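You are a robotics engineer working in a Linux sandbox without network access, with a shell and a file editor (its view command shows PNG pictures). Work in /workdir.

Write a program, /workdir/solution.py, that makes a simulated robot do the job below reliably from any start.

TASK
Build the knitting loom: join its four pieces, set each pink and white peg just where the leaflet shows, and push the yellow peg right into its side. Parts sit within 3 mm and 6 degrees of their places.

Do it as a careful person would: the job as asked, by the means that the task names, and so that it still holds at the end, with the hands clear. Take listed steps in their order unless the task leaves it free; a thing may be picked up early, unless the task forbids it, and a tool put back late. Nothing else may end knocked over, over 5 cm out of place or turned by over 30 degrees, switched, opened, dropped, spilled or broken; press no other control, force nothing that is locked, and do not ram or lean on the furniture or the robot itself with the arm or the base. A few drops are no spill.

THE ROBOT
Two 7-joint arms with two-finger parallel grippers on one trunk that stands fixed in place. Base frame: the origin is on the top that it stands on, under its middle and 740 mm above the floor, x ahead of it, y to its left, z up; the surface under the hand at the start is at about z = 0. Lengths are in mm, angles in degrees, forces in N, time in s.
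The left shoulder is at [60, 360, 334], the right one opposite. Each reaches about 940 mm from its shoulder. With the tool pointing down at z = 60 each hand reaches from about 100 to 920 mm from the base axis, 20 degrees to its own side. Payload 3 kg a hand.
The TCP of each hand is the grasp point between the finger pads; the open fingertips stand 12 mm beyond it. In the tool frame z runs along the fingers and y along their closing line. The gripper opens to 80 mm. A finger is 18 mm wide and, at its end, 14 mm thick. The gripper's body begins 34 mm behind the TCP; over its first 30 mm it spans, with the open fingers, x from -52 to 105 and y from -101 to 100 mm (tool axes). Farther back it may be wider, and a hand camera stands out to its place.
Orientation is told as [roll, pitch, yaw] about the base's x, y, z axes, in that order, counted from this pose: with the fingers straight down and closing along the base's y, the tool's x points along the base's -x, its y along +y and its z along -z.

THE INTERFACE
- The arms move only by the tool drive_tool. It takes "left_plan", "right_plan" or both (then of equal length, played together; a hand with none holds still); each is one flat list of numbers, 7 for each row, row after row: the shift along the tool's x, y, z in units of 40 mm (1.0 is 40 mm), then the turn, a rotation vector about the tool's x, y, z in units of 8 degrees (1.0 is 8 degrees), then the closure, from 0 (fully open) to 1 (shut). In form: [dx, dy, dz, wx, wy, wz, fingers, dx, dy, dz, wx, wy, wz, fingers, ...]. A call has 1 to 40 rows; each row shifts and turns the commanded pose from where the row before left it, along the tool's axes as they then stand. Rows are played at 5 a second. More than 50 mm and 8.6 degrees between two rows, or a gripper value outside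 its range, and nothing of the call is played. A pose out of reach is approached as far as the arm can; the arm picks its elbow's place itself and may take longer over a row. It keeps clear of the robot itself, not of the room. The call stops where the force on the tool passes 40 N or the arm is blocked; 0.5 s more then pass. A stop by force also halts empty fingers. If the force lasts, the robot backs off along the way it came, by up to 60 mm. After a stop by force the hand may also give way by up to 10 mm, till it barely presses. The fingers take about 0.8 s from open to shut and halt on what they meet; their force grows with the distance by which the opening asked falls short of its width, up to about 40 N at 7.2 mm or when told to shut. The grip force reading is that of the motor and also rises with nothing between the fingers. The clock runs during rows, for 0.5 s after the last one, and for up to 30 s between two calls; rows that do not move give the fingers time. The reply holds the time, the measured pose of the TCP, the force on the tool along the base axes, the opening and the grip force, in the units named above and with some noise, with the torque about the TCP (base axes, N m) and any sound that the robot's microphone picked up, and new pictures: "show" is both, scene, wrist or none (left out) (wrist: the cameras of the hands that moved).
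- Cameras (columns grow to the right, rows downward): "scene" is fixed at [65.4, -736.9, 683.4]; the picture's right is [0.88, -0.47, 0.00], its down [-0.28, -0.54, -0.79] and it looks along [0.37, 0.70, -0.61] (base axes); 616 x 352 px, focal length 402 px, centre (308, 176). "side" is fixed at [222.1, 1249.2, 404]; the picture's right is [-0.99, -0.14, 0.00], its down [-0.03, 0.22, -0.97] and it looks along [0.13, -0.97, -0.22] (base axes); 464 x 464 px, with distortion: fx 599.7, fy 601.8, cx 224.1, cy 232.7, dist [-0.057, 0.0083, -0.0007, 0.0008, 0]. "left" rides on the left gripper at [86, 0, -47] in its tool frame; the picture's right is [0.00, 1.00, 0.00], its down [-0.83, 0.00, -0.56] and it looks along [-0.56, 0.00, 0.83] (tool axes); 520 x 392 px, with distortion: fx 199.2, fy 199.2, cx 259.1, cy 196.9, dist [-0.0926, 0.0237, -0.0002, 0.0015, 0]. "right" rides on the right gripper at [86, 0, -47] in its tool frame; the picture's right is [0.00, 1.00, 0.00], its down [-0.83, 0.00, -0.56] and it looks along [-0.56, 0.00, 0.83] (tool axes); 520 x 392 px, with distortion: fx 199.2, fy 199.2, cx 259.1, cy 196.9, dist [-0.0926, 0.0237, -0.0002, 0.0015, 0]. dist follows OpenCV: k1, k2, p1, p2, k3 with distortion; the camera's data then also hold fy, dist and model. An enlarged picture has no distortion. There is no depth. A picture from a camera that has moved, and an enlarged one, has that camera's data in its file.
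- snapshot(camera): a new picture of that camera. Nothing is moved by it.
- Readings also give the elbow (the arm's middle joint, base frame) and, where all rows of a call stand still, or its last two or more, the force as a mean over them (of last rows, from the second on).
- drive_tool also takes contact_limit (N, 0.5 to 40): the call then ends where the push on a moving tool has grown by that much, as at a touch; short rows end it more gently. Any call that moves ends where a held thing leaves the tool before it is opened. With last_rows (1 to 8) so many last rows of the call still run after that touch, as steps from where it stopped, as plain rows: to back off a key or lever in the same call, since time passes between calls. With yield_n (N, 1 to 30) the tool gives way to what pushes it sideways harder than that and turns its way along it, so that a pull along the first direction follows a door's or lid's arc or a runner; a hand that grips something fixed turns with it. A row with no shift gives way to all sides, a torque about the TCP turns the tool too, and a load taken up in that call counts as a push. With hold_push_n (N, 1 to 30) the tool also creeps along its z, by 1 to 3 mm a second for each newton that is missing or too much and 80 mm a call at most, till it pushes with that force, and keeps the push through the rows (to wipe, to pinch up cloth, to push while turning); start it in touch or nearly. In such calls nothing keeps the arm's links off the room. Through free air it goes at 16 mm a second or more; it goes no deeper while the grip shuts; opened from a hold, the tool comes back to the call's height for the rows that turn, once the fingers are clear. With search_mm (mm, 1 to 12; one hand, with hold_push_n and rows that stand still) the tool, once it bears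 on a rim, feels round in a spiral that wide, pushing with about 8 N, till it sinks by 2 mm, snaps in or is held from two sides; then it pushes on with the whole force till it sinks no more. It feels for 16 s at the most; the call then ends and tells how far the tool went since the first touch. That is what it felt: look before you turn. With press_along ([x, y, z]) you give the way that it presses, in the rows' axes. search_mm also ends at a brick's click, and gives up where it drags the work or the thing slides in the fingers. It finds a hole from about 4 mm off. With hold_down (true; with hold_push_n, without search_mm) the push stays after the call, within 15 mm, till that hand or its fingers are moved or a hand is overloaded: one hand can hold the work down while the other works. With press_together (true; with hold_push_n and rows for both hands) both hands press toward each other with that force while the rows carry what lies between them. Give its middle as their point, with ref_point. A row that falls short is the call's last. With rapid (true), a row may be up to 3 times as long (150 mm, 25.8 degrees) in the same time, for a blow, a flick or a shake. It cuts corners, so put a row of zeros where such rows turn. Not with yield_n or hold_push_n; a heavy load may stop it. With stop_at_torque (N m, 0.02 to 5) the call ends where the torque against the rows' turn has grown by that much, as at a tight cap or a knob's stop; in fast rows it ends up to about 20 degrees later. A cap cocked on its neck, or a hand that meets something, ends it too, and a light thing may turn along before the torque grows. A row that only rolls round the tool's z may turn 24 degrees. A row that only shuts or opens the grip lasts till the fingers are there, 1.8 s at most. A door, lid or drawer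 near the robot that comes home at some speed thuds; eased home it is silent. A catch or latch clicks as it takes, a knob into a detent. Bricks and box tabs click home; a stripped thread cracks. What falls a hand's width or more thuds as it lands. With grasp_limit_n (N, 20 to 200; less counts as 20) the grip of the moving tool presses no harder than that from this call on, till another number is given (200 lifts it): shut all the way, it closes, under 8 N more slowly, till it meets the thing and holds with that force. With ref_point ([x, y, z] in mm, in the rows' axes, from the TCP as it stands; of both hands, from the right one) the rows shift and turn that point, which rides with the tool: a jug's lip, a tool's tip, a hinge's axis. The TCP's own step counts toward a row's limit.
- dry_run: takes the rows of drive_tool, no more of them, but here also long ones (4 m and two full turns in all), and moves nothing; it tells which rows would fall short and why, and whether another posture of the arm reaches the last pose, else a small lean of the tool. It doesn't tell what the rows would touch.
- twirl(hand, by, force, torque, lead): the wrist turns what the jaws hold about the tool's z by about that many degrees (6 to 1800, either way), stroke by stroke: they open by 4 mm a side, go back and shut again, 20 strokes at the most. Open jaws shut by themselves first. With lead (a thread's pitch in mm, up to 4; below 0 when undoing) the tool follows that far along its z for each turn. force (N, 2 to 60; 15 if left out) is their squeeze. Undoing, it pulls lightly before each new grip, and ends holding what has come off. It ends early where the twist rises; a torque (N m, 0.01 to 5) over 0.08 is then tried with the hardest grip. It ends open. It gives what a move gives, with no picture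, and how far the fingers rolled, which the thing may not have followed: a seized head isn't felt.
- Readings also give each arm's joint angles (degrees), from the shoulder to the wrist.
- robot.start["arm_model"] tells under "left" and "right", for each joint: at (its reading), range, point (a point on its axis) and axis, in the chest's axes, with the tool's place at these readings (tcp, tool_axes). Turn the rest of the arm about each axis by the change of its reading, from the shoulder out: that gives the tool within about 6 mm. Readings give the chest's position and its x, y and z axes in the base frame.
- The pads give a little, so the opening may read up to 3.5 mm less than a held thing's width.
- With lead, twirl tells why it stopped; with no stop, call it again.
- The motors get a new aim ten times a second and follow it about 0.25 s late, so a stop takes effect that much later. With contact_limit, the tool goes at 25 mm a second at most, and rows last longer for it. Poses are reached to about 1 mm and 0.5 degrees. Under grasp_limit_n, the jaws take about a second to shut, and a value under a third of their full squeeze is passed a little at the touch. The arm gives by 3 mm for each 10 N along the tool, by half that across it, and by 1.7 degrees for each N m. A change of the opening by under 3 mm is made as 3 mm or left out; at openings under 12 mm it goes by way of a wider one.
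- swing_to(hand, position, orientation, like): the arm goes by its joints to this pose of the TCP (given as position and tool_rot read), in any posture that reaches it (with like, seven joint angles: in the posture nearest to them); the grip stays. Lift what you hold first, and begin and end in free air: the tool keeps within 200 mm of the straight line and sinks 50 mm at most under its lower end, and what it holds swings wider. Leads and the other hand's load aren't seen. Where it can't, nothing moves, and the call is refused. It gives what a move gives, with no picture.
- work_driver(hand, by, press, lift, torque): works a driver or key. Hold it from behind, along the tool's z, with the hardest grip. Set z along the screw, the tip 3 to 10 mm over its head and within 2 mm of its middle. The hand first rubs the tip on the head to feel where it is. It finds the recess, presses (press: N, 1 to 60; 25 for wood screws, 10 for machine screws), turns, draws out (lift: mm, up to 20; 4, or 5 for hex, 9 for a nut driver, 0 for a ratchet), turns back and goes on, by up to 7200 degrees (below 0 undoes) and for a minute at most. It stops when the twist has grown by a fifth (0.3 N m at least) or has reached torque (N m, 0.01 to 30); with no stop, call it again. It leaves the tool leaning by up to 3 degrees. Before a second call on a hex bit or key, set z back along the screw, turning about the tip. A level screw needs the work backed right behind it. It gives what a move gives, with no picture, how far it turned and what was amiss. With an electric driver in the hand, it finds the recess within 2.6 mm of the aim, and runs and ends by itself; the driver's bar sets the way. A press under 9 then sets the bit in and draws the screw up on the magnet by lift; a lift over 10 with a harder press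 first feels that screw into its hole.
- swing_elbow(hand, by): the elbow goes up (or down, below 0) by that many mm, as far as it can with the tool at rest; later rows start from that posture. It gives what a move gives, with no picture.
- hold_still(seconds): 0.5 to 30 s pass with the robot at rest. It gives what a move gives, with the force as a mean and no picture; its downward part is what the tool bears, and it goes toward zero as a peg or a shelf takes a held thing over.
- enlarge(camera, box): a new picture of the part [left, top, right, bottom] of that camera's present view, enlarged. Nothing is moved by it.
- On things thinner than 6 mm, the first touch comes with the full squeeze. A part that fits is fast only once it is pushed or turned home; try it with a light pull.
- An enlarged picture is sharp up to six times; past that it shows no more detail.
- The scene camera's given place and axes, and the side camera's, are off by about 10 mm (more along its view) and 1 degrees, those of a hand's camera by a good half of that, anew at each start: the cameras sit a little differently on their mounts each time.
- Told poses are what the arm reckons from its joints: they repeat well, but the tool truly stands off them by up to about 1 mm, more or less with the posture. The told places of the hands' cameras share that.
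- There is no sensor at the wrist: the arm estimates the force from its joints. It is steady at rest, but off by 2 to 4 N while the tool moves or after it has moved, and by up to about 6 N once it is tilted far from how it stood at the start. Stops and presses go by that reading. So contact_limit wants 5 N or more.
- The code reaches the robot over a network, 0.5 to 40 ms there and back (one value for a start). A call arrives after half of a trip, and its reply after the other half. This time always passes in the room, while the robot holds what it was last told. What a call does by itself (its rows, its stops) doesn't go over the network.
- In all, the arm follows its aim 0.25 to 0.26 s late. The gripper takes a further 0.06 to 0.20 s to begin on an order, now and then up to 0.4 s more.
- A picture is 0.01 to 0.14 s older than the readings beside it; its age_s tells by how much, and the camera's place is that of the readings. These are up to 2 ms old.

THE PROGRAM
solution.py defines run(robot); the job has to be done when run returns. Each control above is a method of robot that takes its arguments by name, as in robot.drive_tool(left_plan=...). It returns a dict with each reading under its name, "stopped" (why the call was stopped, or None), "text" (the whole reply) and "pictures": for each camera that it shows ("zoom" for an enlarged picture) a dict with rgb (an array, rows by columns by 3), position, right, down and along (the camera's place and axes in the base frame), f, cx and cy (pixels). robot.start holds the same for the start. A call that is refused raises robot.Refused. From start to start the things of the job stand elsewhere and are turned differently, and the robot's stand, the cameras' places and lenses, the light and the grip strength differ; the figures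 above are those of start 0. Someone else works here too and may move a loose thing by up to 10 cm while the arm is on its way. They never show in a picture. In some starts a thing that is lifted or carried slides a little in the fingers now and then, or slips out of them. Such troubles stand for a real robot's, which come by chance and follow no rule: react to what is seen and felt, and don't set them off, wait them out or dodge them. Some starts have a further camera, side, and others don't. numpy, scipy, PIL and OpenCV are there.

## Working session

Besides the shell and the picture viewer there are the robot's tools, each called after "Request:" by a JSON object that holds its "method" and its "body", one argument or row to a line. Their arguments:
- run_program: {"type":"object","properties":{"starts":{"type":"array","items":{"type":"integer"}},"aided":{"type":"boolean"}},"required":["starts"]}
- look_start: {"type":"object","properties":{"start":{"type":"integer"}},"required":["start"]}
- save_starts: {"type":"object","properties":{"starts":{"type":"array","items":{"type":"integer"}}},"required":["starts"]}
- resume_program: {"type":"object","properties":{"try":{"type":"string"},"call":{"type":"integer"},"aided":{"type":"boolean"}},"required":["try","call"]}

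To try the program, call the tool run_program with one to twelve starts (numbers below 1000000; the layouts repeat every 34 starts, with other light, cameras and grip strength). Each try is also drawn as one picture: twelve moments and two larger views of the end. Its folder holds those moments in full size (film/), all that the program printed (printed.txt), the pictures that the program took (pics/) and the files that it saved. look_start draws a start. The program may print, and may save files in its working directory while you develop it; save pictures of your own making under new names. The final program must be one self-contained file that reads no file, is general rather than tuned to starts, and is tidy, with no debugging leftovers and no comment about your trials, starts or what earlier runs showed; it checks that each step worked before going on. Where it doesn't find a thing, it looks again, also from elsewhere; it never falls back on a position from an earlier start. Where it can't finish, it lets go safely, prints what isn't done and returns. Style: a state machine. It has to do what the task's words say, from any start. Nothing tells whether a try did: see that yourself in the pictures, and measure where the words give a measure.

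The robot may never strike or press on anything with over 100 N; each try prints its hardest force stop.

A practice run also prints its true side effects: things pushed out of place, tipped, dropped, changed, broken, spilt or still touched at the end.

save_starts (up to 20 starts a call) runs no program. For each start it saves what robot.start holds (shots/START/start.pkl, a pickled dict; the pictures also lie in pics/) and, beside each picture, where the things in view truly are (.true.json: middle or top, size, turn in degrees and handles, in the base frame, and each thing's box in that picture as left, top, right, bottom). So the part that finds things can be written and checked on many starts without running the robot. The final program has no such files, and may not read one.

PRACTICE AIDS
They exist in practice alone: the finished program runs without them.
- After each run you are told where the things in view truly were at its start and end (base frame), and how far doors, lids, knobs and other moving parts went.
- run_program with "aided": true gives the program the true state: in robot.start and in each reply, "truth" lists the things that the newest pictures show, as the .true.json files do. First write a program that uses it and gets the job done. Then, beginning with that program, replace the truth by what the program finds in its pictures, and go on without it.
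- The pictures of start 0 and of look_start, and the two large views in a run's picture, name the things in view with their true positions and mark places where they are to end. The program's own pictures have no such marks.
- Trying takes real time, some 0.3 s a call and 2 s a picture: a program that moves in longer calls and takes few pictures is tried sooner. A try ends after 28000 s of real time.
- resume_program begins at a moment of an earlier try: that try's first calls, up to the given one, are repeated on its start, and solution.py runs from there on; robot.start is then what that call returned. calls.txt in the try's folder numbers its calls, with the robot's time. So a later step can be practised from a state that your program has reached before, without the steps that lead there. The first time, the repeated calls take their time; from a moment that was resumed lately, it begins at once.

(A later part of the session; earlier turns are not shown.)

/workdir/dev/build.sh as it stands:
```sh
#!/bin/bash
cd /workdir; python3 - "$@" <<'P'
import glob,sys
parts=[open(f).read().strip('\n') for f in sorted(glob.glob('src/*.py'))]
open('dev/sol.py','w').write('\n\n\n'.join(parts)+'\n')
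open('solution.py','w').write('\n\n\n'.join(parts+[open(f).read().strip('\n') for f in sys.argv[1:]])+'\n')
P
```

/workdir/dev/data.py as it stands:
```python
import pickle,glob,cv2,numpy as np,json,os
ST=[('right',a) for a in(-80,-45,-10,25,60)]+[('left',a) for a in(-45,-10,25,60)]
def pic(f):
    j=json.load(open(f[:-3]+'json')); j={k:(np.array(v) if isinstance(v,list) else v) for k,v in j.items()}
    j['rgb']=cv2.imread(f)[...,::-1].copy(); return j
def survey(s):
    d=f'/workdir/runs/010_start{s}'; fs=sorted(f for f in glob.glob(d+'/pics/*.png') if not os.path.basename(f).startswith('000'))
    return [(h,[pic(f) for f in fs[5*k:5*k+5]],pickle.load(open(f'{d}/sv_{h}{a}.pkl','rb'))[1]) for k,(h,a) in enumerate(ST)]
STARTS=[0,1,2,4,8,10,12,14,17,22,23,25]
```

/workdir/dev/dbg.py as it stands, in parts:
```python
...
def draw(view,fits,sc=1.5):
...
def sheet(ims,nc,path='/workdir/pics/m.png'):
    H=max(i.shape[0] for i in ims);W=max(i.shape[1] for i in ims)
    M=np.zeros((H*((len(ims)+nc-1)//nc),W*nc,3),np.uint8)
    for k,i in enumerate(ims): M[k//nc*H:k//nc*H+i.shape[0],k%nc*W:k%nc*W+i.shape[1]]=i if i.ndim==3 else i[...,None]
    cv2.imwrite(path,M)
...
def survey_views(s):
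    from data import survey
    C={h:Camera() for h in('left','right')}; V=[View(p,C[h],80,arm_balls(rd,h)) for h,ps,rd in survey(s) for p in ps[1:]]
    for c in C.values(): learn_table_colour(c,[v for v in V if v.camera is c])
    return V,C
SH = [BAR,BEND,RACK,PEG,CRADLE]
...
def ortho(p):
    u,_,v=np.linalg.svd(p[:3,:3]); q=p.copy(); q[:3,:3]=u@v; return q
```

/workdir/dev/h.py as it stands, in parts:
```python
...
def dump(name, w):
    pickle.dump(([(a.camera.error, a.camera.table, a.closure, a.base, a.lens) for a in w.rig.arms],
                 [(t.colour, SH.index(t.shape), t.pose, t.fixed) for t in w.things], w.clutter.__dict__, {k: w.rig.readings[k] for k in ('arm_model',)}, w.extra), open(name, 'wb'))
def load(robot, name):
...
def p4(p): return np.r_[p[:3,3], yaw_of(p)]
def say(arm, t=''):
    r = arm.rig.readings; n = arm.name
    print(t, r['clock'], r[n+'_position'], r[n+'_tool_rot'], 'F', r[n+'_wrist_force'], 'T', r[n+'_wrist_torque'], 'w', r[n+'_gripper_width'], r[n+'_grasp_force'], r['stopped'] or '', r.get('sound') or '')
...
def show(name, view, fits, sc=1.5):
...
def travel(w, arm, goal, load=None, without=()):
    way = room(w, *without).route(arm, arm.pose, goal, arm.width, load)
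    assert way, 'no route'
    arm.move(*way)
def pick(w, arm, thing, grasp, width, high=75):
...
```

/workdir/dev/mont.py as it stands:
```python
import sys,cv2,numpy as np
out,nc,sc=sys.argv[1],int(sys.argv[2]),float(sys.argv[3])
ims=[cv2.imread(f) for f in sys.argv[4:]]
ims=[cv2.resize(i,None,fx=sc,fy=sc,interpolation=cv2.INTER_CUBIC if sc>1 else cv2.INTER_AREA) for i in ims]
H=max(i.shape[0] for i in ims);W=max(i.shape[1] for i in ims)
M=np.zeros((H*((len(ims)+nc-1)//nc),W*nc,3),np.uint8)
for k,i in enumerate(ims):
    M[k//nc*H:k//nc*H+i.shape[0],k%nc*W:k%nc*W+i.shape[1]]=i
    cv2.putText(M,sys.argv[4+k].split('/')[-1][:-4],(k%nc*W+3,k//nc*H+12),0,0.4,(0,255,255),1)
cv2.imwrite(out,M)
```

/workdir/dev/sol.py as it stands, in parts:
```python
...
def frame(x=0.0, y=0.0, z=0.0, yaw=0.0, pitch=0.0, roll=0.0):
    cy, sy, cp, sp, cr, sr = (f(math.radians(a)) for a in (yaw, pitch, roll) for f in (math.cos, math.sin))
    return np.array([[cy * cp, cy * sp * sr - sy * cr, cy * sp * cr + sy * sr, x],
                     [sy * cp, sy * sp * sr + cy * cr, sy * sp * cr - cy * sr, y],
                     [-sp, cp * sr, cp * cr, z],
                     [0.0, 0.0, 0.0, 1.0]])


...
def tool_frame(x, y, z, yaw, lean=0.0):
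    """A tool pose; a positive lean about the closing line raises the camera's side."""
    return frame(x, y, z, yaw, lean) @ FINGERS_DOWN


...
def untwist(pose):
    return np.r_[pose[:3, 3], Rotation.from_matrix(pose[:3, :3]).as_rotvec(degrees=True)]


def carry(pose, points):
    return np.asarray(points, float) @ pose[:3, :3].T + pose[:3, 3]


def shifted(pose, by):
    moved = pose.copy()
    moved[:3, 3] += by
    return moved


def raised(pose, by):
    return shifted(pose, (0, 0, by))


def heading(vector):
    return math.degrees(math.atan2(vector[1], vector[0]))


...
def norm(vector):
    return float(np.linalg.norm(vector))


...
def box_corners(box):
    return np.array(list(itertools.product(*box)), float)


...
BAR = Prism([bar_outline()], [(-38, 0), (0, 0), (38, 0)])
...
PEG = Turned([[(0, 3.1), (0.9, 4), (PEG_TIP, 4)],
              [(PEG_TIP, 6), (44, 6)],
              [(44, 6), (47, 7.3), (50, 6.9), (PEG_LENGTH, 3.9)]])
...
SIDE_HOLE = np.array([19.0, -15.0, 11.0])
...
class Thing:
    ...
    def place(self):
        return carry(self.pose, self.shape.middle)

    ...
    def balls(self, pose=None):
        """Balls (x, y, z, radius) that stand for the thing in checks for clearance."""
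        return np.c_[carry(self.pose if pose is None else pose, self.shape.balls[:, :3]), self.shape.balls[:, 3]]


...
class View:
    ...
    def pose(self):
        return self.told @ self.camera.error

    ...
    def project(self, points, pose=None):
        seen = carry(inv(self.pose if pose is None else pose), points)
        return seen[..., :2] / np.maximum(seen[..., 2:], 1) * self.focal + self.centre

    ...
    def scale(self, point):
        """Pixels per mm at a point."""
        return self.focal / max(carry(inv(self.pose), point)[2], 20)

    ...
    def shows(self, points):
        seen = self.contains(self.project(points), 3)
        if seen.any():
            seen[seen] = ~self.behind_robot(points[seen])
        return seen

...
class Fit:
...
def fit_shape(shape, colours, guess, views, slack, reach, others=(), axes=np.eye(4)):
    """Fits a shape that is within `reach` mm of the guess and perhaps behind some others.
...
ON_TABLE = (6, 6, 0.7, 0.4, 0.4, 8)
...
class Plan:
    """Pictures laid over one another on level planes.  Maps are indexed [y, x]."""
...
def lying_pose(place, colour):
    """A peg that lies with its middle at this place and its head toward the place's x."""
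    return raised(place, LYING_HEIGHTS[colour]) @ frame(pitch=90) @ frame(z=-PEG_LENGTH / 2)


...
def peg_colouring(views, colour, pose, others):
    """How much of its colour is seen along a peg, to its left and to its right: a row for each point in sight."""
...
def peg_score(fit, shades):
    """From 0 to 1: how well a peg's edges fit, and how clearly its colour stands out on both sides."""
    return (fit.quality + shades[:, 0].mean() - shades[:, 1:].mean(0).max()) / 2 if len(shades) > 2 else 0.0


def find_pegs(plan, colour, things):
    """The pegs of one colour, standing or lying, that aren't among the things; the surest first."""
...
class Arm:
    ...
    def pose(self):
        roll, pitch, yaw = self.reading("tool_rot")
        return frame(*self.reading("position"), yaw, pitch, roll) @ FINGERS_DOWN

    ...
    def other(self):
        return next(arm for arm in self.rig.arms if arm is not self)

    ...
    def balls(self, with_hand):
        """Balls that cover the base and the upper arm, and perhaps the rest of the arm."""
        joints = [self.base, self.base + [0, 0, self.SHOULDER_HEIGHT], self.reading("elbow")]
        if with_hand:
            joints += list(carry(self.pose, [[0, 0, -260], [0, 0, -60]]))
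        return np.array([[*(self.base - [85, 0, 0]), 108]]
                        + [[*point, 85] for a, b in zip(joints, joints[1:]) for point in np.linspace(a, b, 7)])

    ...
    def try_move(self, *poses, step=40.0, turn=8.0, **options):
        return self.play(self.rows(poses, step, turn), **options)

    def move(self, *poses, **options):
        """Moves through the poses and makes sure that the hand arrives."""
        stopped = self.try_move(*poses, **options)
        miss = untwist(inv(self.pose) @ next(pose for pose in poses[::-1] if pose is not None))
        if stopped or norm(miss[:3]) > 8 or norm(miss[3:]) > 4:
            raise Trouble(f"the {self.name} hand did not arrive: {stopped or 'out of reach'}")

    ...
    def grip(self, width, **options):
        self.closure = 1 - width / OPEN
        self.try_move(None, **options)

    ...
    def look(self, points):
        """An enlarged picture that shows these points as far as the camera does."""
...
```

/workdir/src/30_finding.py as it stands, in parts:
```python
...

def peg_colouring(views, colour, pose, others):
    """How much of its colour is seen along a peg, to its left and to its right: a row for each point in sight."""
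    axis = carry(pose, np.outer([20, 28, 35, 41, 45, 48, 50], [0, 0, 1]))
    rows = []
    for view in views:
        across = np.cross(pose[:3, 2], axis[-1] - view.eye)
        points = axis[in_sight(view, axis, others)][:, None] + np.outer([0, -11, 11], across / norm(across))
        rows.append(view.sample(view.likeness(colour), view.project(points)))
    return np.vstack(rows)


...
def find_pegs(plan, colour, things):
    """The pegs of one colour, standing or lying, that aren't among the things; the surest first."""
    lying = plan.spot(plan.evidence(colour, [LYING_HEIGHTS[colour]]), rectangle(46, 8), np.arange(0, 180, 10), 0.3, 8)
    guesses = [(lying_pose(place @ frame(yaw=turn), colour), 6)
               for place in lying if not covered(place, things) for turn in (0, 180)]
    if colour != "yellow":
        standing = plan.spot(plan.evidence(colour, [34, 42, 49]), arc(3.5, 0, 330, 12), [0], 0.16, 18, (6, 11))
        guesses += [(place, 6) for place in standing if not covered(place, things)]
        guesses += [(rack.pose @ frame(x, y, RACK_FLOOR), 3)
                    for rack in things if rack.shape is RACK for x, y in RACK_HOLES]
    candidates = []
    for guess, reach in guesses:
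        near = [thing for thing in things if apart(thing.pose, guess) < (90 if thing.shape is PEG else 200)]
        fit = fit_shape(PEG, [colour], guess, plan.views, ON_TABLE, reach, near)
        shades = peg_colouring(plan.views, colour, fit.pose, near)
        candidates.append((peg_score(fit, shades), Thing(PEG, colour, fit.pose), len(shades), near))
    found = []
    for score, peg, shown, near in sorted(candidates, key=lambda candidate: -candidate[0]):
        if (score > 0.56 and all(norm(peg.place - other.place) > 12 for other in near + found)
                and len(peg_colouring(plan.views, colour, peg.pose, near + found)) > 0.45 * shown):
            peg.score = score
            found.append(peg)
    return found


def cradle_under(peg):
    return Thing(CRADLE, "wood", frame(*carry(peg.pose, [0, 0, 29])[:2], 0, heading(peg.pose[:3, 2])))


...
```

View /workdir/pics/m.png

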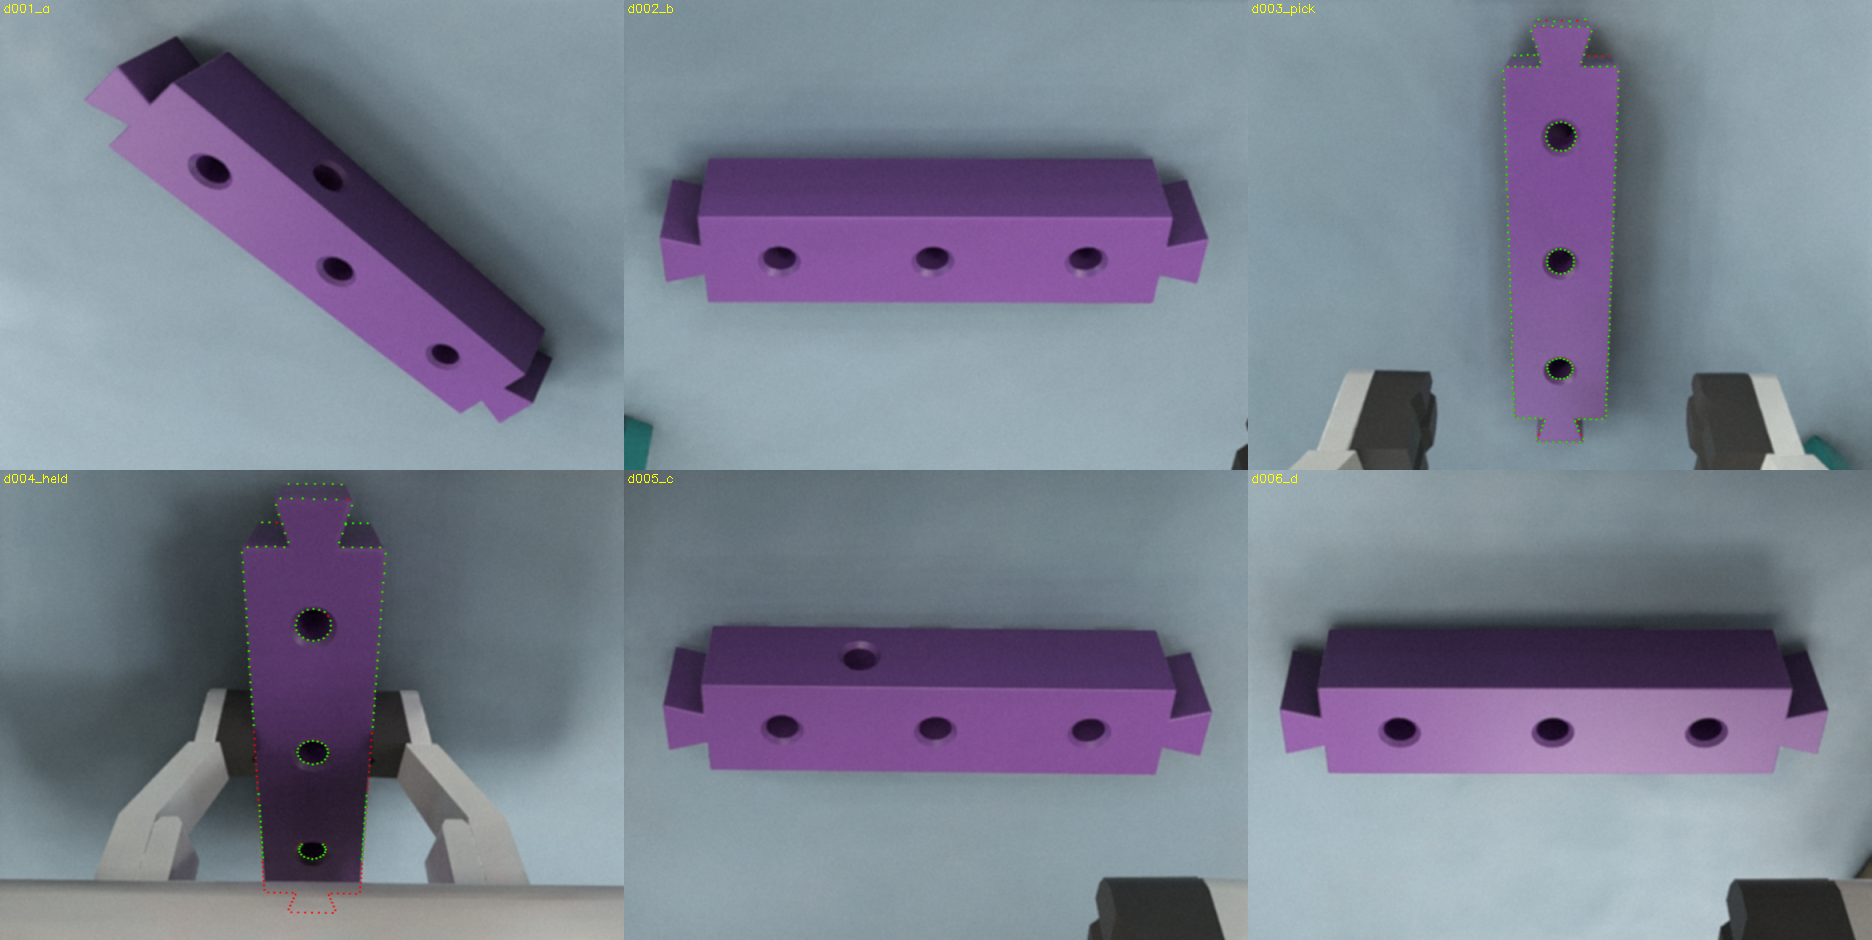

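```bash
cd /workdir
cat > dev/x7.py <<'E'
def run(robot):
    w = load(robot, '017_start4/state.pkl'); arm = w.rig.arms[0]
    bar = w.things[0]; peg, cradle = w.things[-2:]
    peg.pose = lying_pose(frame(*peg.place[:2], 0, heading(peg.pose[:3,2])), 'yellow')
    g = inv(peg.pose) @ tool_frame(*carry(peg.pose, [0,0,28])[:2], 20.5, heading(peg.pose[:3,2]))
    held = pick(w, arm, peg, g, 30, 70)
    v = arm.look(carry(peg.pose, box_corners(((-10,15),(-25,25),(-3,56))))); show('grip', v, [])
    seat = lambda d: bar.pose @ frame(*SIDE_HOLE) @ frame(yaw=-90) @ frame(pitch=90) @ frame(z=-d)
    travel(w, arm, raised(seat(-8) @ inv(held), 25), (PEG, held), [peg, cradle])
    arm.move(seat(-6) @ inv(held), step=10, contact_limit=8); say(arm)
    def meas(name):
        v = arm.look(np.vstack([carry(arm.pose @ held, PEG.bounds), carry(bar.pose, box_corners(((-20,57),(-15,15),(0,22))))]))
        ft = fit_shape(BAR, ['purple'], bar.pose, [v], (5,5,.7,.4,.4,3), 5); bar.pose = ft.pose
        fp = fit_shape(PEG, [peg.colour], v.tool @ held, [v], (1.5,.7,.5,.1,1.,1), 3, [bar], axes=v.tool); peg.pose = fp.pose
        e = untwist(inv(seat(0)) @ fp.pose); print(name, 'err', e, 'q', round(fp.quality,2), round(ft.quality,2), 'inhand', carry(inv(v.tool), fp.pose[:3,3]), 'bar', p4(bar.pose))
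        show(name, v, [(PEG, fp), (BAR, ft)]); return v, fp
    v, fp = meas('a'); held = inv(v.tool) @ fp.pose
    arm.move(arm.pose @ inv(v.tool) @ seat(-3) @ inv(held), step=3); meas('b')
    for d in (6, 4, 4, 3, 2):
        arm.try_move(shifted(arm.pose, -d*seat(0)[:3,2]), step=1.5, contact_limit=12); say(arm, 'ins'); meas('c')
    arm.grip(26); arm.move(raised(arm.pose, 70))
    p = arm.pose; arm.move(tool_frame(*p[:3,3]+[-10,0,-10], 90)); v = arm.look(np.vstack([carry(peg.pose, PEG.bounds), carry(bar.pose, BAR.bounds)])); show('end', v, [])
E
bash dev/build.sh dev/h.py dev/x7.py
```

```text
(no output)
```

Request:
{"method": "resume_program", "body": {
  "try": "017_start4",
  "call": 70
}}

```text
start 4: the program ran to its end; ended at 122 s after 25 calls; force stops 1, the hardest at 40 N; side effects: none; picture: runs/018_start4/film.png
truly, at the start (base frame, mm): knitting loom bar middle [187.0, -614.0, 11.0], turned 130.0 degrees; knitting loom bar middle [365.0, -541.0, 11.0], turned -15.0 degrees; knitting loom bend middle [345.0, -335.0, 11.0], turned -142.0 degrees; knitting loom bend middle [354.0, -676.0, 11.0], turned 7.0 degrees; loom peg middle [114.0, -220.0, 26.0], turned 128.0 degrees; loom peg middle [288.0, -180.0, 36.0], turned -103.0 degrees; loom peg middle [341.0, -147.0, 36.0], turned -103.0 degrees; loom peg middle [330.0, -190.0, 36.0], turned -103.0 degrees; loom peg middle [383.0, -157.0, 36.0], turned -103.0 degrees; loom peg middle [373.0, -200.0, 36.0], turned -103.0 degrees; loom peg middle [426.0, -168.0, 36.0], turned -103.0 degrees; loom peg middle [283.0, -843.0, 36.0], turned -78.0 degrees; loom peg middle [159.0, -793.0, 26.0], turned -92.0 degrees; loom peg middle [326.0, -834.0, 36.0], turned -78.0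 degrees; loom peg middle [336.0, -877.0, 36.0], turned -78.0 degrees; loom peg middle [369.0, -825.0, 36.0], turned -78.0 degrees
truly, at the end (base frame, mm): knitting loom bar middle [380.0, -20.0, 11.0], turned -90.0 degrees; knitting loom bar middle [365.0, -541.0, 11.0], turned -15.0 degrees; knitting loom bend middle [345.0, -335.0, 11.0], turned -142.0 degrees; knitting loom bend middle [354.0, -676.0, 11.0], turned 7.0 degrees; loom peg middle [114.0, -220.0, 26.0], turned 128.0 degrees; loom peg middle [288.0, -180.0, 36.0], turned -103.0 degrees; loom peg middle [341.0, -147.0, 36.0], turned -103.0 degrees; loom peg middle [330.0, -190.0, 36.0], turned -103.0 degrees; loom peg middle [383.0, -157.0, 36.0], turned -103.0 degrees; loom peg middle [373.0, -200.0, 36.0], turned -103.0 degrees; loom peg middle [426.0, -168.0, 36.0], turned -103.0 degrees; loom peg middle [283.0, -843.0, 36.0], turned -78.0 degrees; loom peg middle [159.0, -793.0, 26.0], turned -92.0 degrees; loom peg middle [326.0, -834.0, 36.0], turned -78.0 degrees; loom peg middle [336.0, -877.0, 36.0], turned -78.0 degrees; loom peg middle [369.0, -825.0, 36.0], turned -78.0 degrees
refit [ 0.05  2.75 -0.41  3.94  0.03 -0.  ] 0.225
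down 100.0 [436.7, -696.1, 27.6] [0.0, -0.1, -1.0] F [-2.8, -1.2, 18.9] T [0.16, -0.09, 0.06] w 29.9 0.5  
shut 100.8 [437.7, -694.9, 28.5] [0.2, 0.0, -1.0] F [0.5, -1.9, 1.9] T [0.01, 0.12, -0.02] w 18.6 0.1 stopped in row 1 (right hand): the force on the tool passed its limit at 40 N (the readings are from after the stop); the commanded pose is now the measured one 
 110.1 [331.0, -41.8, 24.5] [0.2, -0.1, -179.8] F [-1.2, -0.7, 0.7] T [0.01, -0.22, 0.23] w 0.0 18.1  
a err [-1.18  1.02  5.23  0.19 -0.38 -0.12] q 0.0 1.0 inhand [29.93 -0.74 12.85] bar [381.01 -21.47  -0.55 -89.6 ]
b err [ 0.05 -0.02  3.37  0.17  0.26  0.11] q 0.0 0.99 inhand [29.93 -0.74 12.85] bar [381.16 -21.37  -0.68 -89.6 ]
ins 112.6 [339.1, -40.6, 22.8] [0.4, 0.5, -179.8] F [1.0, -1.0, 1.5] T [0.1, -0.11, -0.06] w 0.0 18.2  
c err [ 0.24 -0.05 -2.91  0.22  0.27  0.09] q 0.0 1.0 inhand [29.93 -0.74 12.85] bar [380.96 -21.61  -0.83 -89.58]
ins 114.0 [342.9, -41.1, 22.8] [0.4, 0.6, -179.8] F [1.2, -1.7, 1.0] T [0.06, -0.01, -0.04] w 0.0 17.8  
c err [ 0.38  0.66 -7.08 -0.03  0.36  0.34] q 0.0 0.99 inhand [29.93 -0.74 12.85] bar [381.05 -21.33  -0.65 -89.83]
ins 115.2 [346.7, -40.4, 22.6] [0.4, 0.5, -179.8] F [1.1, -1.8, 1.1] T [-0.1, 0.02, 0.15] w 0.0 17.7  
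c err [  0.57   0.01 -10.68   0.05   0.43   0.19] q 0.0 0.98 inhand [29.93 -0.74 12.85] bar [380.96 -21.33  -0.59 -89.74]
ins 116.2 [349.6, -40.7, 22.5] [0.4, 0.5, -179.8] F [0.2, -0.9, 0.9] T [-0.08, 0.07, -0.21] w 0.0 17.8  
c err [  0.63   0.12 -13.51  -0.06   0.36   0.36] q 0.0 0.93 inhand [29.93 -0.74 12.85] bar [381.1  -21.2   -0.5  -89.83]
ins 117.3 [351.8, -40.9, 22.5] [0.4, 0.5, -179.8] F [1.0, -2.0, 0.6] T [0.06, 0.1, -0.15] w 0.0 18.6  
c err [  0.56   0.13 -16.01   0.01   0.65   0.28] q 0.0 0.88 inhand [29.93 -0.74 12.85] bar [381.04 -21.2   -0.61 -89.79]
```

```bash
cd /workdir; python3 dev/mont.py pics/m.png 3 0.8 runs/018_start4/d00[1236]*.png runs/018_start4/d009*.png runs/018_start4/d010*.png; cat runs/018_start4/printed.txt | head -8
```

```text
refit [ 0.05  2.75 -0.41  3.94  0.03 -0.  ] 0.225
down 100.0 [436.7, -696.1, 27.6] [0.0, -0.1, -1.0] F [-2.8, -1.2, 18.9] T [0.16, -0.09, 0.06] w 29.9 0.5  
shut 100.8 [437.7, -694.9, 28.5] [0.2, 0.0, -1.0] F [0.5, -1.9, 1.9] T [0.01, 0.12, -0.02] w 18.6 0.1 stopped in row 1 (right hand): the force on the tool passed its limit at 40 N (the readings are from after the stop); the commanded pose is now the measured one 
 110.1 [331.0, -41.8, 24.5] [0.2, -0.1, -179.8] F [-1.2, -0.7, 0.7] T [0.01, -0.22, 0.23] w 0.0 18.1  
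a err [-1.18  1.02  5.23  0.19 -0.38 -0.12] q 0.0 1.0 inhand [29.93 -0.74 12.85] bar [381.01 -21.47  -0.55 -89.6 ]
b err [ 0.05 -0.02  3.37  0.17  0.26  0.11] q 0.0 0.99 inhand [29.93 -0.74 12.85] bar [381.16 -21.37  -0.68 -89.6 ]
ins 112.6 [339.1, -40.6, 22.8] [0.4, 0.5, -179.8] F [1.0, -1.0, 1.5] T [0.1, -0.11, -0.06] w 0.0 18.2  
c err [ 0.24 -0.05 -2.91  0.22  0.27  0.09] q 0.0 1.0 inhand [29.93 -0.74 12.85] bar [380.96 -21.61  -0.83 -89.58]
```

View /workdir/pics/m.png

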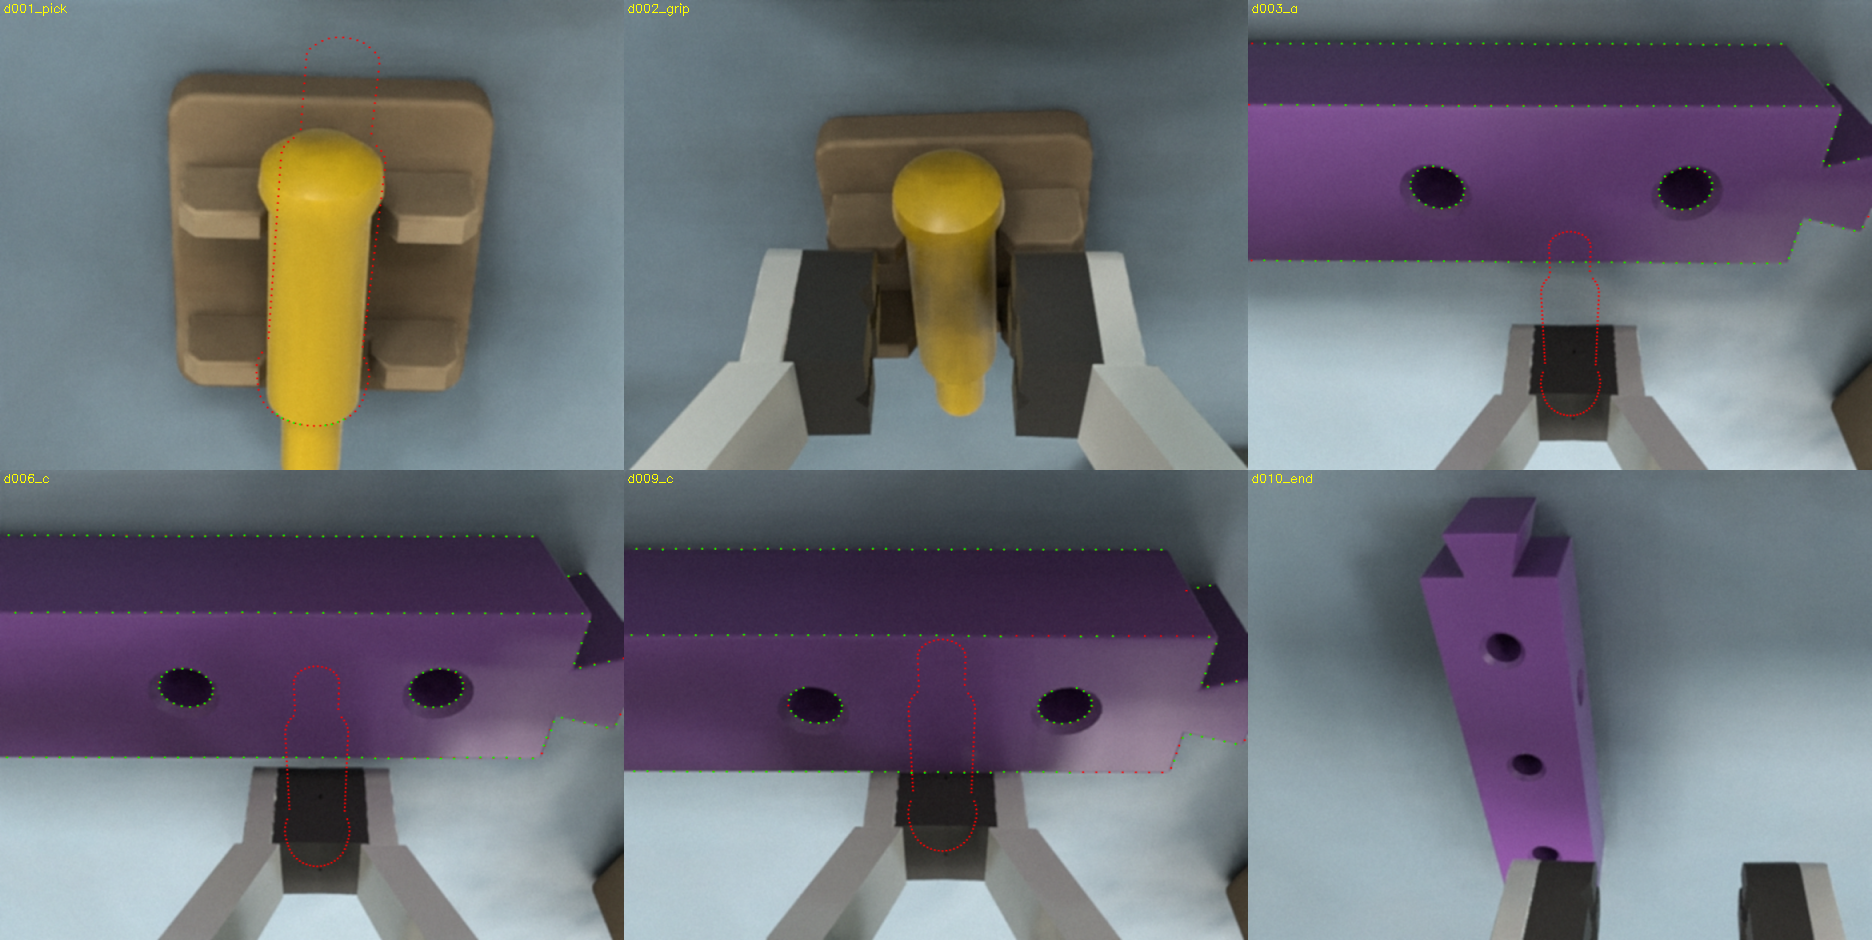

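```bash
cd /workdir; bash dev/build.sh; cd dev; cat >> dbg.py <<'E'
def cached(s):
    V,C=survey_views(s); E,S=pickle.load(open(f'/workdir/dev/cal{s}.pkl','rb'))
    for c,e in zip(C.values(),E): c.error=e
    return V,C,[Thing(SH[k],c,ortho(p)) for c,k,p in S]
def crop(v,im,p,sc,half=90):
    u=np.int32(v.project(p)*sc)+200; return cv2.copyMakeBorder(im,200,200,200,200,0)[u[1]-half:u[1]+half,u[0]-half:u[0]+half].copy()
E
cat > t_yel2.py <<'E'
from dbg import *
from data import STARTS
ims=[]
for s in STARTS:
    V,C,T=cached(s); y=T[-1]; P=Plan(V,[(y.place[0]-100,y.place[0]+100),(y.place[1]-100,y.place[1]+100)])
    got=find_pegs(P,'yellow',T[:-1]); y=got[0]; out=[]
    for turn in (0,180):
      for d in (-8,-4,0,4,8):
        g=lying_pose(frame(*y.place[:2],0,heading(y.pose[:3,2])+turn)@frame(d),'yellow'); f=fit_shape(PEG,['yellow'],g,V,ON_TABLE,5); sh=peg_colouring(V,'yellow',f.pose,[])
        out.append(f'{(carry(f.pose,PEG.middle)-y.place)@y.pose[:3,2]:.0f}:{f.quality:.2f}/{peg_score(f,sh):.2f}')
    print(s,round(heading(y.pose[:3,2])),round(y.score,2),' '.join(out))
    for v in sorted([v for v in V if v.shows(y.balls()[:,:3]).all()],key=lambda v:-v.scale(y.place))[:2]: ims.append(crop(v,draw(v,[(PEG,Fit(y.pose,0))],4),y.place,4,130))
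sheet(ims,6)
E
python3 t_yel2.py
```

```text
0 -6 0.68 -6:0.49/0.74 -1:0.66/0.83 -0:0.67/0.83 3:0.59/0.78 8:0.59/0.77 13:0.98/0.99 8:0.68/0.73 3:0.62/0.61 1:0.52/0.51 -1:0.51/0.48
1 7 0.75 -7:0.41/0.70 -1:0.56/0.78 -0:0.58/0.79 3:0.55/0.78 12:0.63/0.82 12:0.94/0.97 7:0.64/0.71 3:0.57/0.57 0:0.52/0.52 -2:0.43/0.42
2 -32 0.73 -7:0.43/0.71 -1:0.57/0.79 0:0.58/0.79 1:0.56/0.78 10:0.55/0.77 13:0.94/0.97 6:0.61/0.68 3:0.56/0.58 1:0.52/0.52 -4:0.40/0.41
4 2 0.7 -7:0.45/0.72 -1:0.62/0.81 0:0.61/0.80 1:0.60/0.80 12:0.67/0.83 12:0.97/0.98 7:0.64/0.71 3:0.60/0.59 1:0.56/0.55 -2:0.50/0.45
8 9 0.76 -7:0.43/0.69 -1:0.58/0.78 -0:0.58/0.78 2:0.54/0.76 11:0.60/0.79 12:0.87/0.93 7:0.58/0.65 4:0.55/0.58 -1:0.51/0.49 -5:0.41/0.40
10 24 0.8 -7:0.48/0.74 -1:0.63/0.82 0:0.62/0.81 3:0.59/0.80 11:0.67/0.83 13:0.96/0.98 6:0.66/0.69 2:0.59/0.58 -1:0.57/0.51 -6:0.46/0.40Traceback (most recent call last):
  File "/workdir/dev/t_yel2.py", line 6, in <module>
    got=find_pegs(P,'yellow',T[:-1]); y=got[0]; out=[]
                                        ~~~^^^
IndexError: list index out of range
```

View /workdir/pics/m.png

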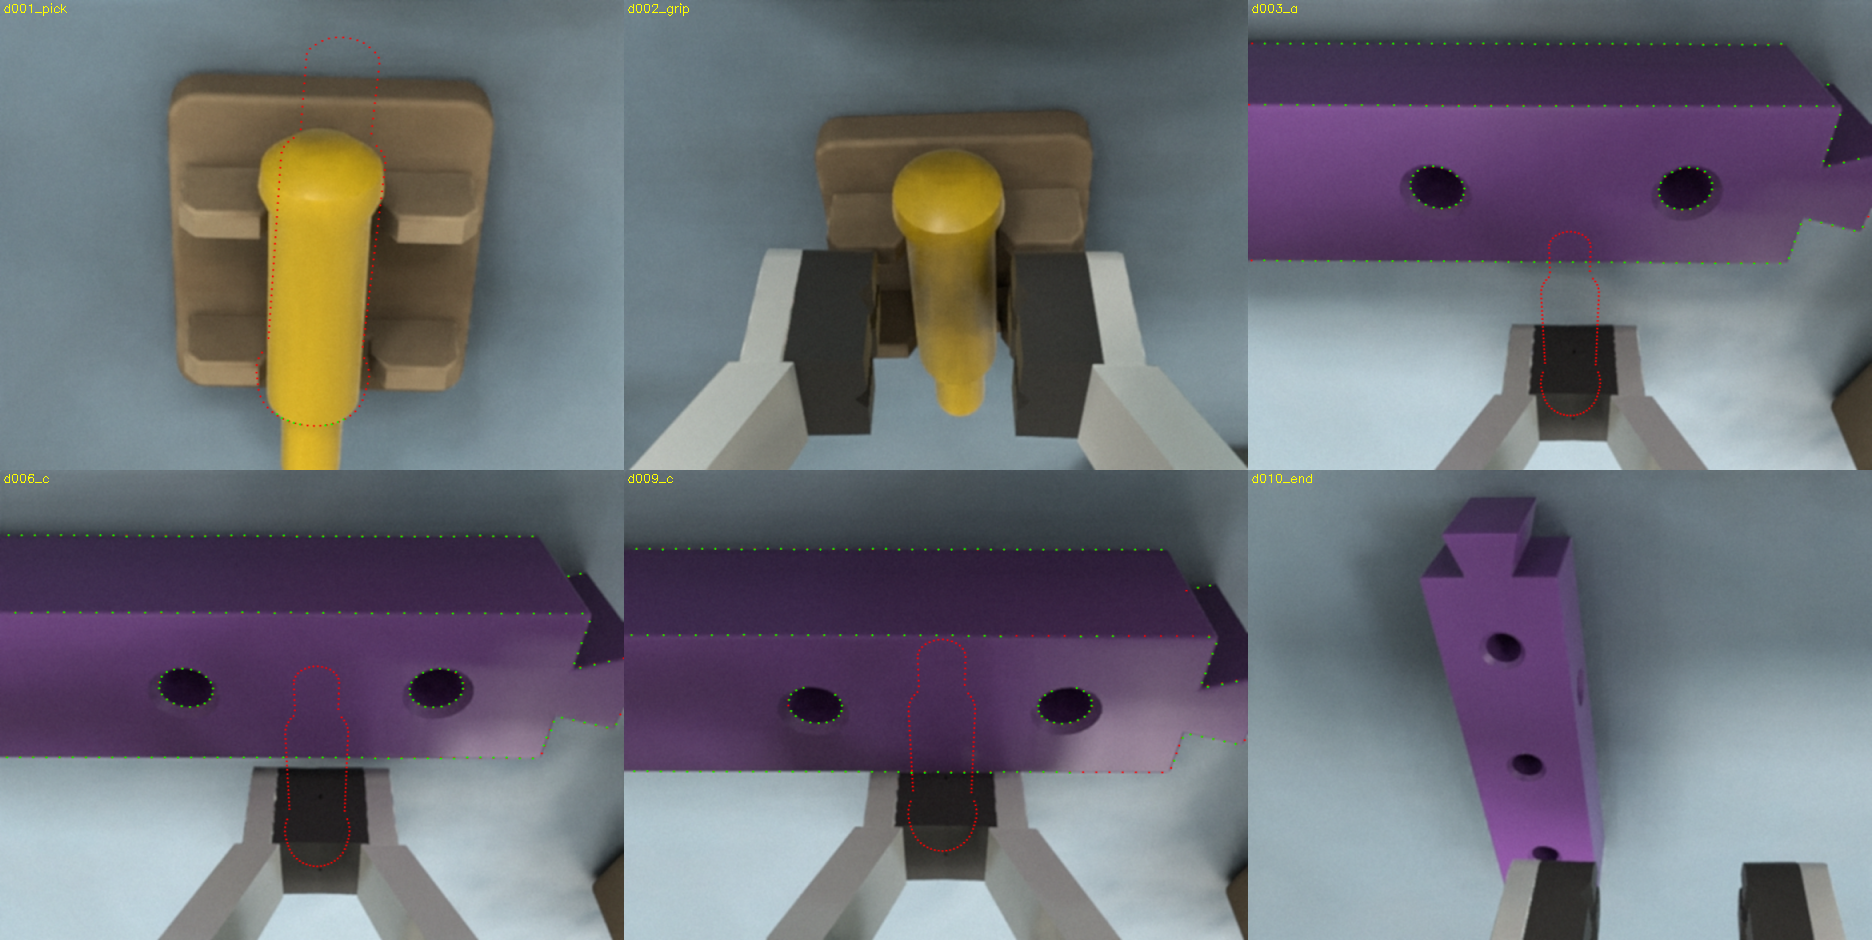

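```bash
cd /workdir; python3 - <<'P'
s=open('src/30_finding.py').read()
s=s.replace("""    guesses = [(lying_pose(place @ frame(yaw=turn), colour), 6)
               for place in lying if not covered(place, things) for turn in (0, 180)]""","""    guesses = [(lying_pose(place @ frame(yaw=turn) @ frame(-toward_tip), colour), 6)
               for place in lying if not covered(place, things) for turn in (0, 180) for toward_tip in (1, 7)]""")
open('src/30_finding.py','w').write(s)
P
bash dev/build.sh; cd dev; cat r_find.sh; bash r_find.sh; python3 t_yel2.py | cut -c1-30
```

```text
(OMP_NUM_THREADS=1 python3 t_find.py 0 0 1 2 4 8 10 > o1.txt 2>&1 &  OMP_NUM_THREADS=1 python3 t_find.py 1 12 14 17 22 23 25 > o2.txt 2>&1; wait); cat o1.txt o2.txt
python3 mont.py ../pics/m.png 1 1 ../pics/m0.png ../pics/m1.png
6 0 0.6/0.93 0.4/0.95 0.2/0.97 0.6/0.92 0.0/0.90 0.0/0.82
     pink 10 L0.98 L0.98 L0.82 L0.63 L0.62 |      white 8 R0.90 R0.88 L0.76 |      yellow 2  | missed [] 33.0
6 1 0.7/0.93 0.8/0.97 0.7/0.96 0.7/0.95 0.0/0.92 0.0/0.76
     pink 7 R0.97 R0.96 |      white 8 R0.91 S0.91 L0.82 |      yellow 3  | missed [] 26.3
6 2 0.9/0.94 0.7/0.92 1.7/0.97 1.1/0.92 0.0/0.84 0.0/0.85
     pink 7 R0.93 R0.92 |      white 7 R0.86 R0.80 |      yellow 3  | missed [] 25.0
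6 4 0.2/0.89 1.1/0.94 1.2/0.96 1.1/0.96 0.0/0.92 0.0/0.79
     pink 7 R0.97 R0.95 |      white 7 R0.80 R0.64 |      yellow 2  | missed [] 25.4
6 8 0.7/0.96 1.0/0.97 0.7/0.96 1.1/0.95 0.0/0.84 0.0/0.83
     pink 7 R0.97 S0.96 |      white 7 R0.62 R0.60 |      yellow 2  | missed [] 25.7
6 10 0.8/0.92 0.6/0.91 1.3/0.95 0.9/0.93 0.0/0.94 0.0/0.88
     pink 7 R0.98 S0.97 |      white 7 S0.87 R0.76 |      yellow 3  | missed [] 26.6
6 12 0.8/0.94 0.6/0.98 1.0/0.96 0.5/0.91 0.0/0.91 0.0/0.87
     pink 7 S0.95 S0.92 |      white 7 S0.80 R0.68 |      yellow 2  | missed [] 27.1
6 14 1.1/0.90 1.2/0.92 1.4/0.98 0.8/0.94 0.0/0.93 0.0/0.79
     pink 7 S0.89 S0.87 |      white 9 R0.84 S0.84 L0.80 L0.79 |      yellow 3  | missed [] 28.3
6 17 0.8/0.91 0.9/0.99 0.5/0.94 0.7/0.91 0.0/0.89 0.0/0.86
     pink 7 S0.96 R0.92 |      white 8 S0.90 S0.85 L0.59 |      yellow 3  | missed [] 27.1
6 22 0.7/0.98 0.3/0.90 0.5/0.97 0.3/0.96 0.0/0.94 0.0/0.90
     pink 7 R0.98 R0.97 |      white 8 L0.76 S0.71 L0.63 |      yellow 3  | missed [] 26.5
6 23 0.8/0.97 1.1/0.94 0.9/0.96 0.1/0.94 0.0/0.88 0.0/0.86
     pink 7 R0.88 R0.88 |      white 7 R0.77 R0.73 |      yellow 2  | missed [] 23.9
6 25 0.4/0.93 0.7/0.90 0.7/0.98 0.6/0.92 0.0/0.89 0.0/0.82
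     pink 7 R0.97 S0.97 |      white 10 S0.87 R0.82 L0.81 L0.79 L0.75 |      yellow 2  | missed [] 27.4
0 -6 0.68 -6:0.48/0.71 -0:0.62
1 8 0.73 -7:0.41/0.70 -1:0.55/Traceback (most recent call last):
  File "/workdir/dev/t_yel2.py", line 6, in <module>
    got=find_pegs(P,'yellow',T[:-1]); y=got[0]; out=[]
                                        ~~~^^^
IndexError: list index out of range
```

View /workdir/pics/m.png

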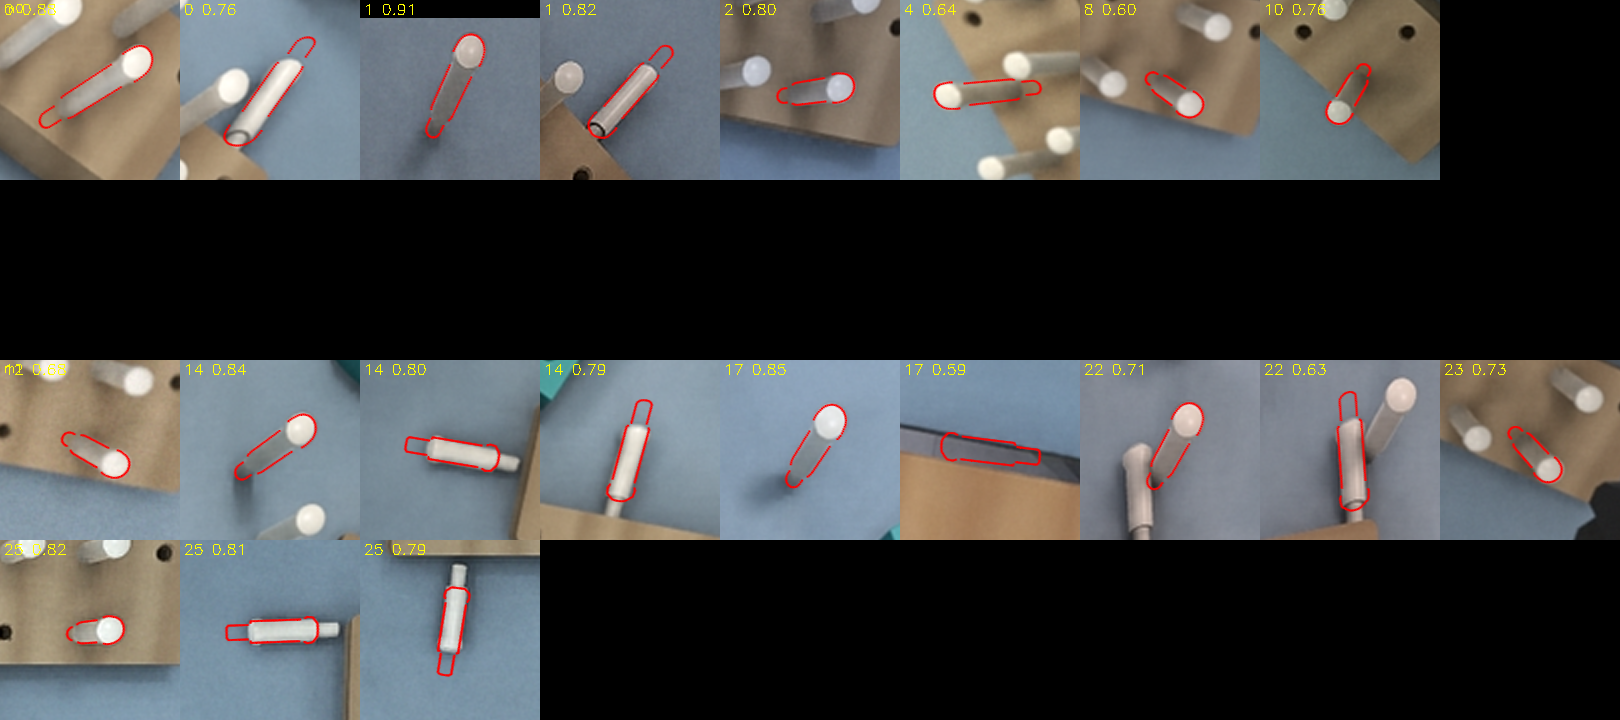

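```bash
cd /workdir; python3 - <<'P'
s=open('src/30_finding.py').read()
s=s.replace("""    guesses = [(lying_pose(place @ frame(yaw=turn) @ frame(-toward_tip), colour), 6)
               for place in lying if not covered(place, things) for turn in (0, 180) for toward_tip in (1, 7)]""","""    guesses = [(lying_pose(place @ frame(yaw=turn) @ frame(-3), colour), 6)
               for place in lying if not covered(place, things) for turn in (0, 180)]""")
s=s.replace("all(norm(peg.place - other.place) > 12 for other in near + found)","not any(overlap(peg, other) for other in near + found)")
s=s.replace('''def peg_colouring(''','''def overlap(peg, other):
    return other.shape is PEG and np.linalg.norm(peg.balls()[:, None, :3] - other.balls()[:, :3], axis=2).min() < 7


def peg_colouring(''')
open('src/30_finding.py','w').write(s)
P
bash dev/build.sh; cd dev; bash r_find.sh | grep -v '^6'
cat > fix4.py <<'E'
from dbg import *
f='../runs/017_start4/state.pkl'; d=pickle.load(open(f,'rb'))
E,S=pickle.load(open('cal4.pkl','rb')); y=[s for s in S if s[0]=='yellow'][0]
T=[t for t in d[1] if t[0]!='yellow'][:-1]+[('yellow',3,y[2],False),('wood',4,cradle_under(Thing(PEG,'yellow',y[2])).pose,False)]
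pickle.dump((d[0],T,*d[2:]),open(f,'wb')); print(len(T),y[2])
E
python3 fix4.py; cd ..; bash dev/build.sh dev/h.py dev/x7.py
```

```text
     pink 7 L0.98 L0.97 |      white 7 R0.90 R0.88 |      yellow 1  | missed [] 27.9
     pink 7 R0.97 R0.96 |      white 7 R0.91 S0.91 |      yellow 1  | missed [] 23.2
     pink 7 R0.93 R0.92 |      white 7 R0.86 R0.80 |      yellow 1  | missed [] 20.6
     pink 7 R0.97 R0.95 |      white 7 R0.80 R0.64 |      yellow 1  | missed [] 21.2
     pink 7 R0.97 S0.96 |      white 7 R0.62 R0.60 |      yellow 1  | missed [] 20.2
     pink 7 R0.98 S0.97 |      white 7 S0.87 R0.76 |      yellow 1  | missed [] 19.2
     pink 7 S0.95 S0.92 |      white 7 S0.80 R0.68 |      yellow 1  | missed [] 25.0
     pink 7 S0.89 S0.87 |      white 7 R0.84 S0.84 |      yellow 1  | missed [] 25.3
     pink 7 S0.96 R0.92 |      white 7 S0.90 S0.85 |      yellow 1  | missed [] 22.7
     pink 7 R0.98 R0.97 |      white 7 L0.77 S0.71 |      yellow 1  | missed [] 21.8
     pink 7 R0.88 R0.88 |      white 7 R0.77 R0.73 |      yellow 1  | missed [] 19.3
     pink 7 R0.97 S0.97 |      white 7 S0.87 R0.82 |      yellow 1  | missed [] 19.2
22 [[  -0.01    0.02   -1.    473.38]
 [  -0.     -1.     -0.02 -695.32]
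 [  -1.      0.      0.01   16.  ]
 [   0.      0.      0.      1.  ]]
```

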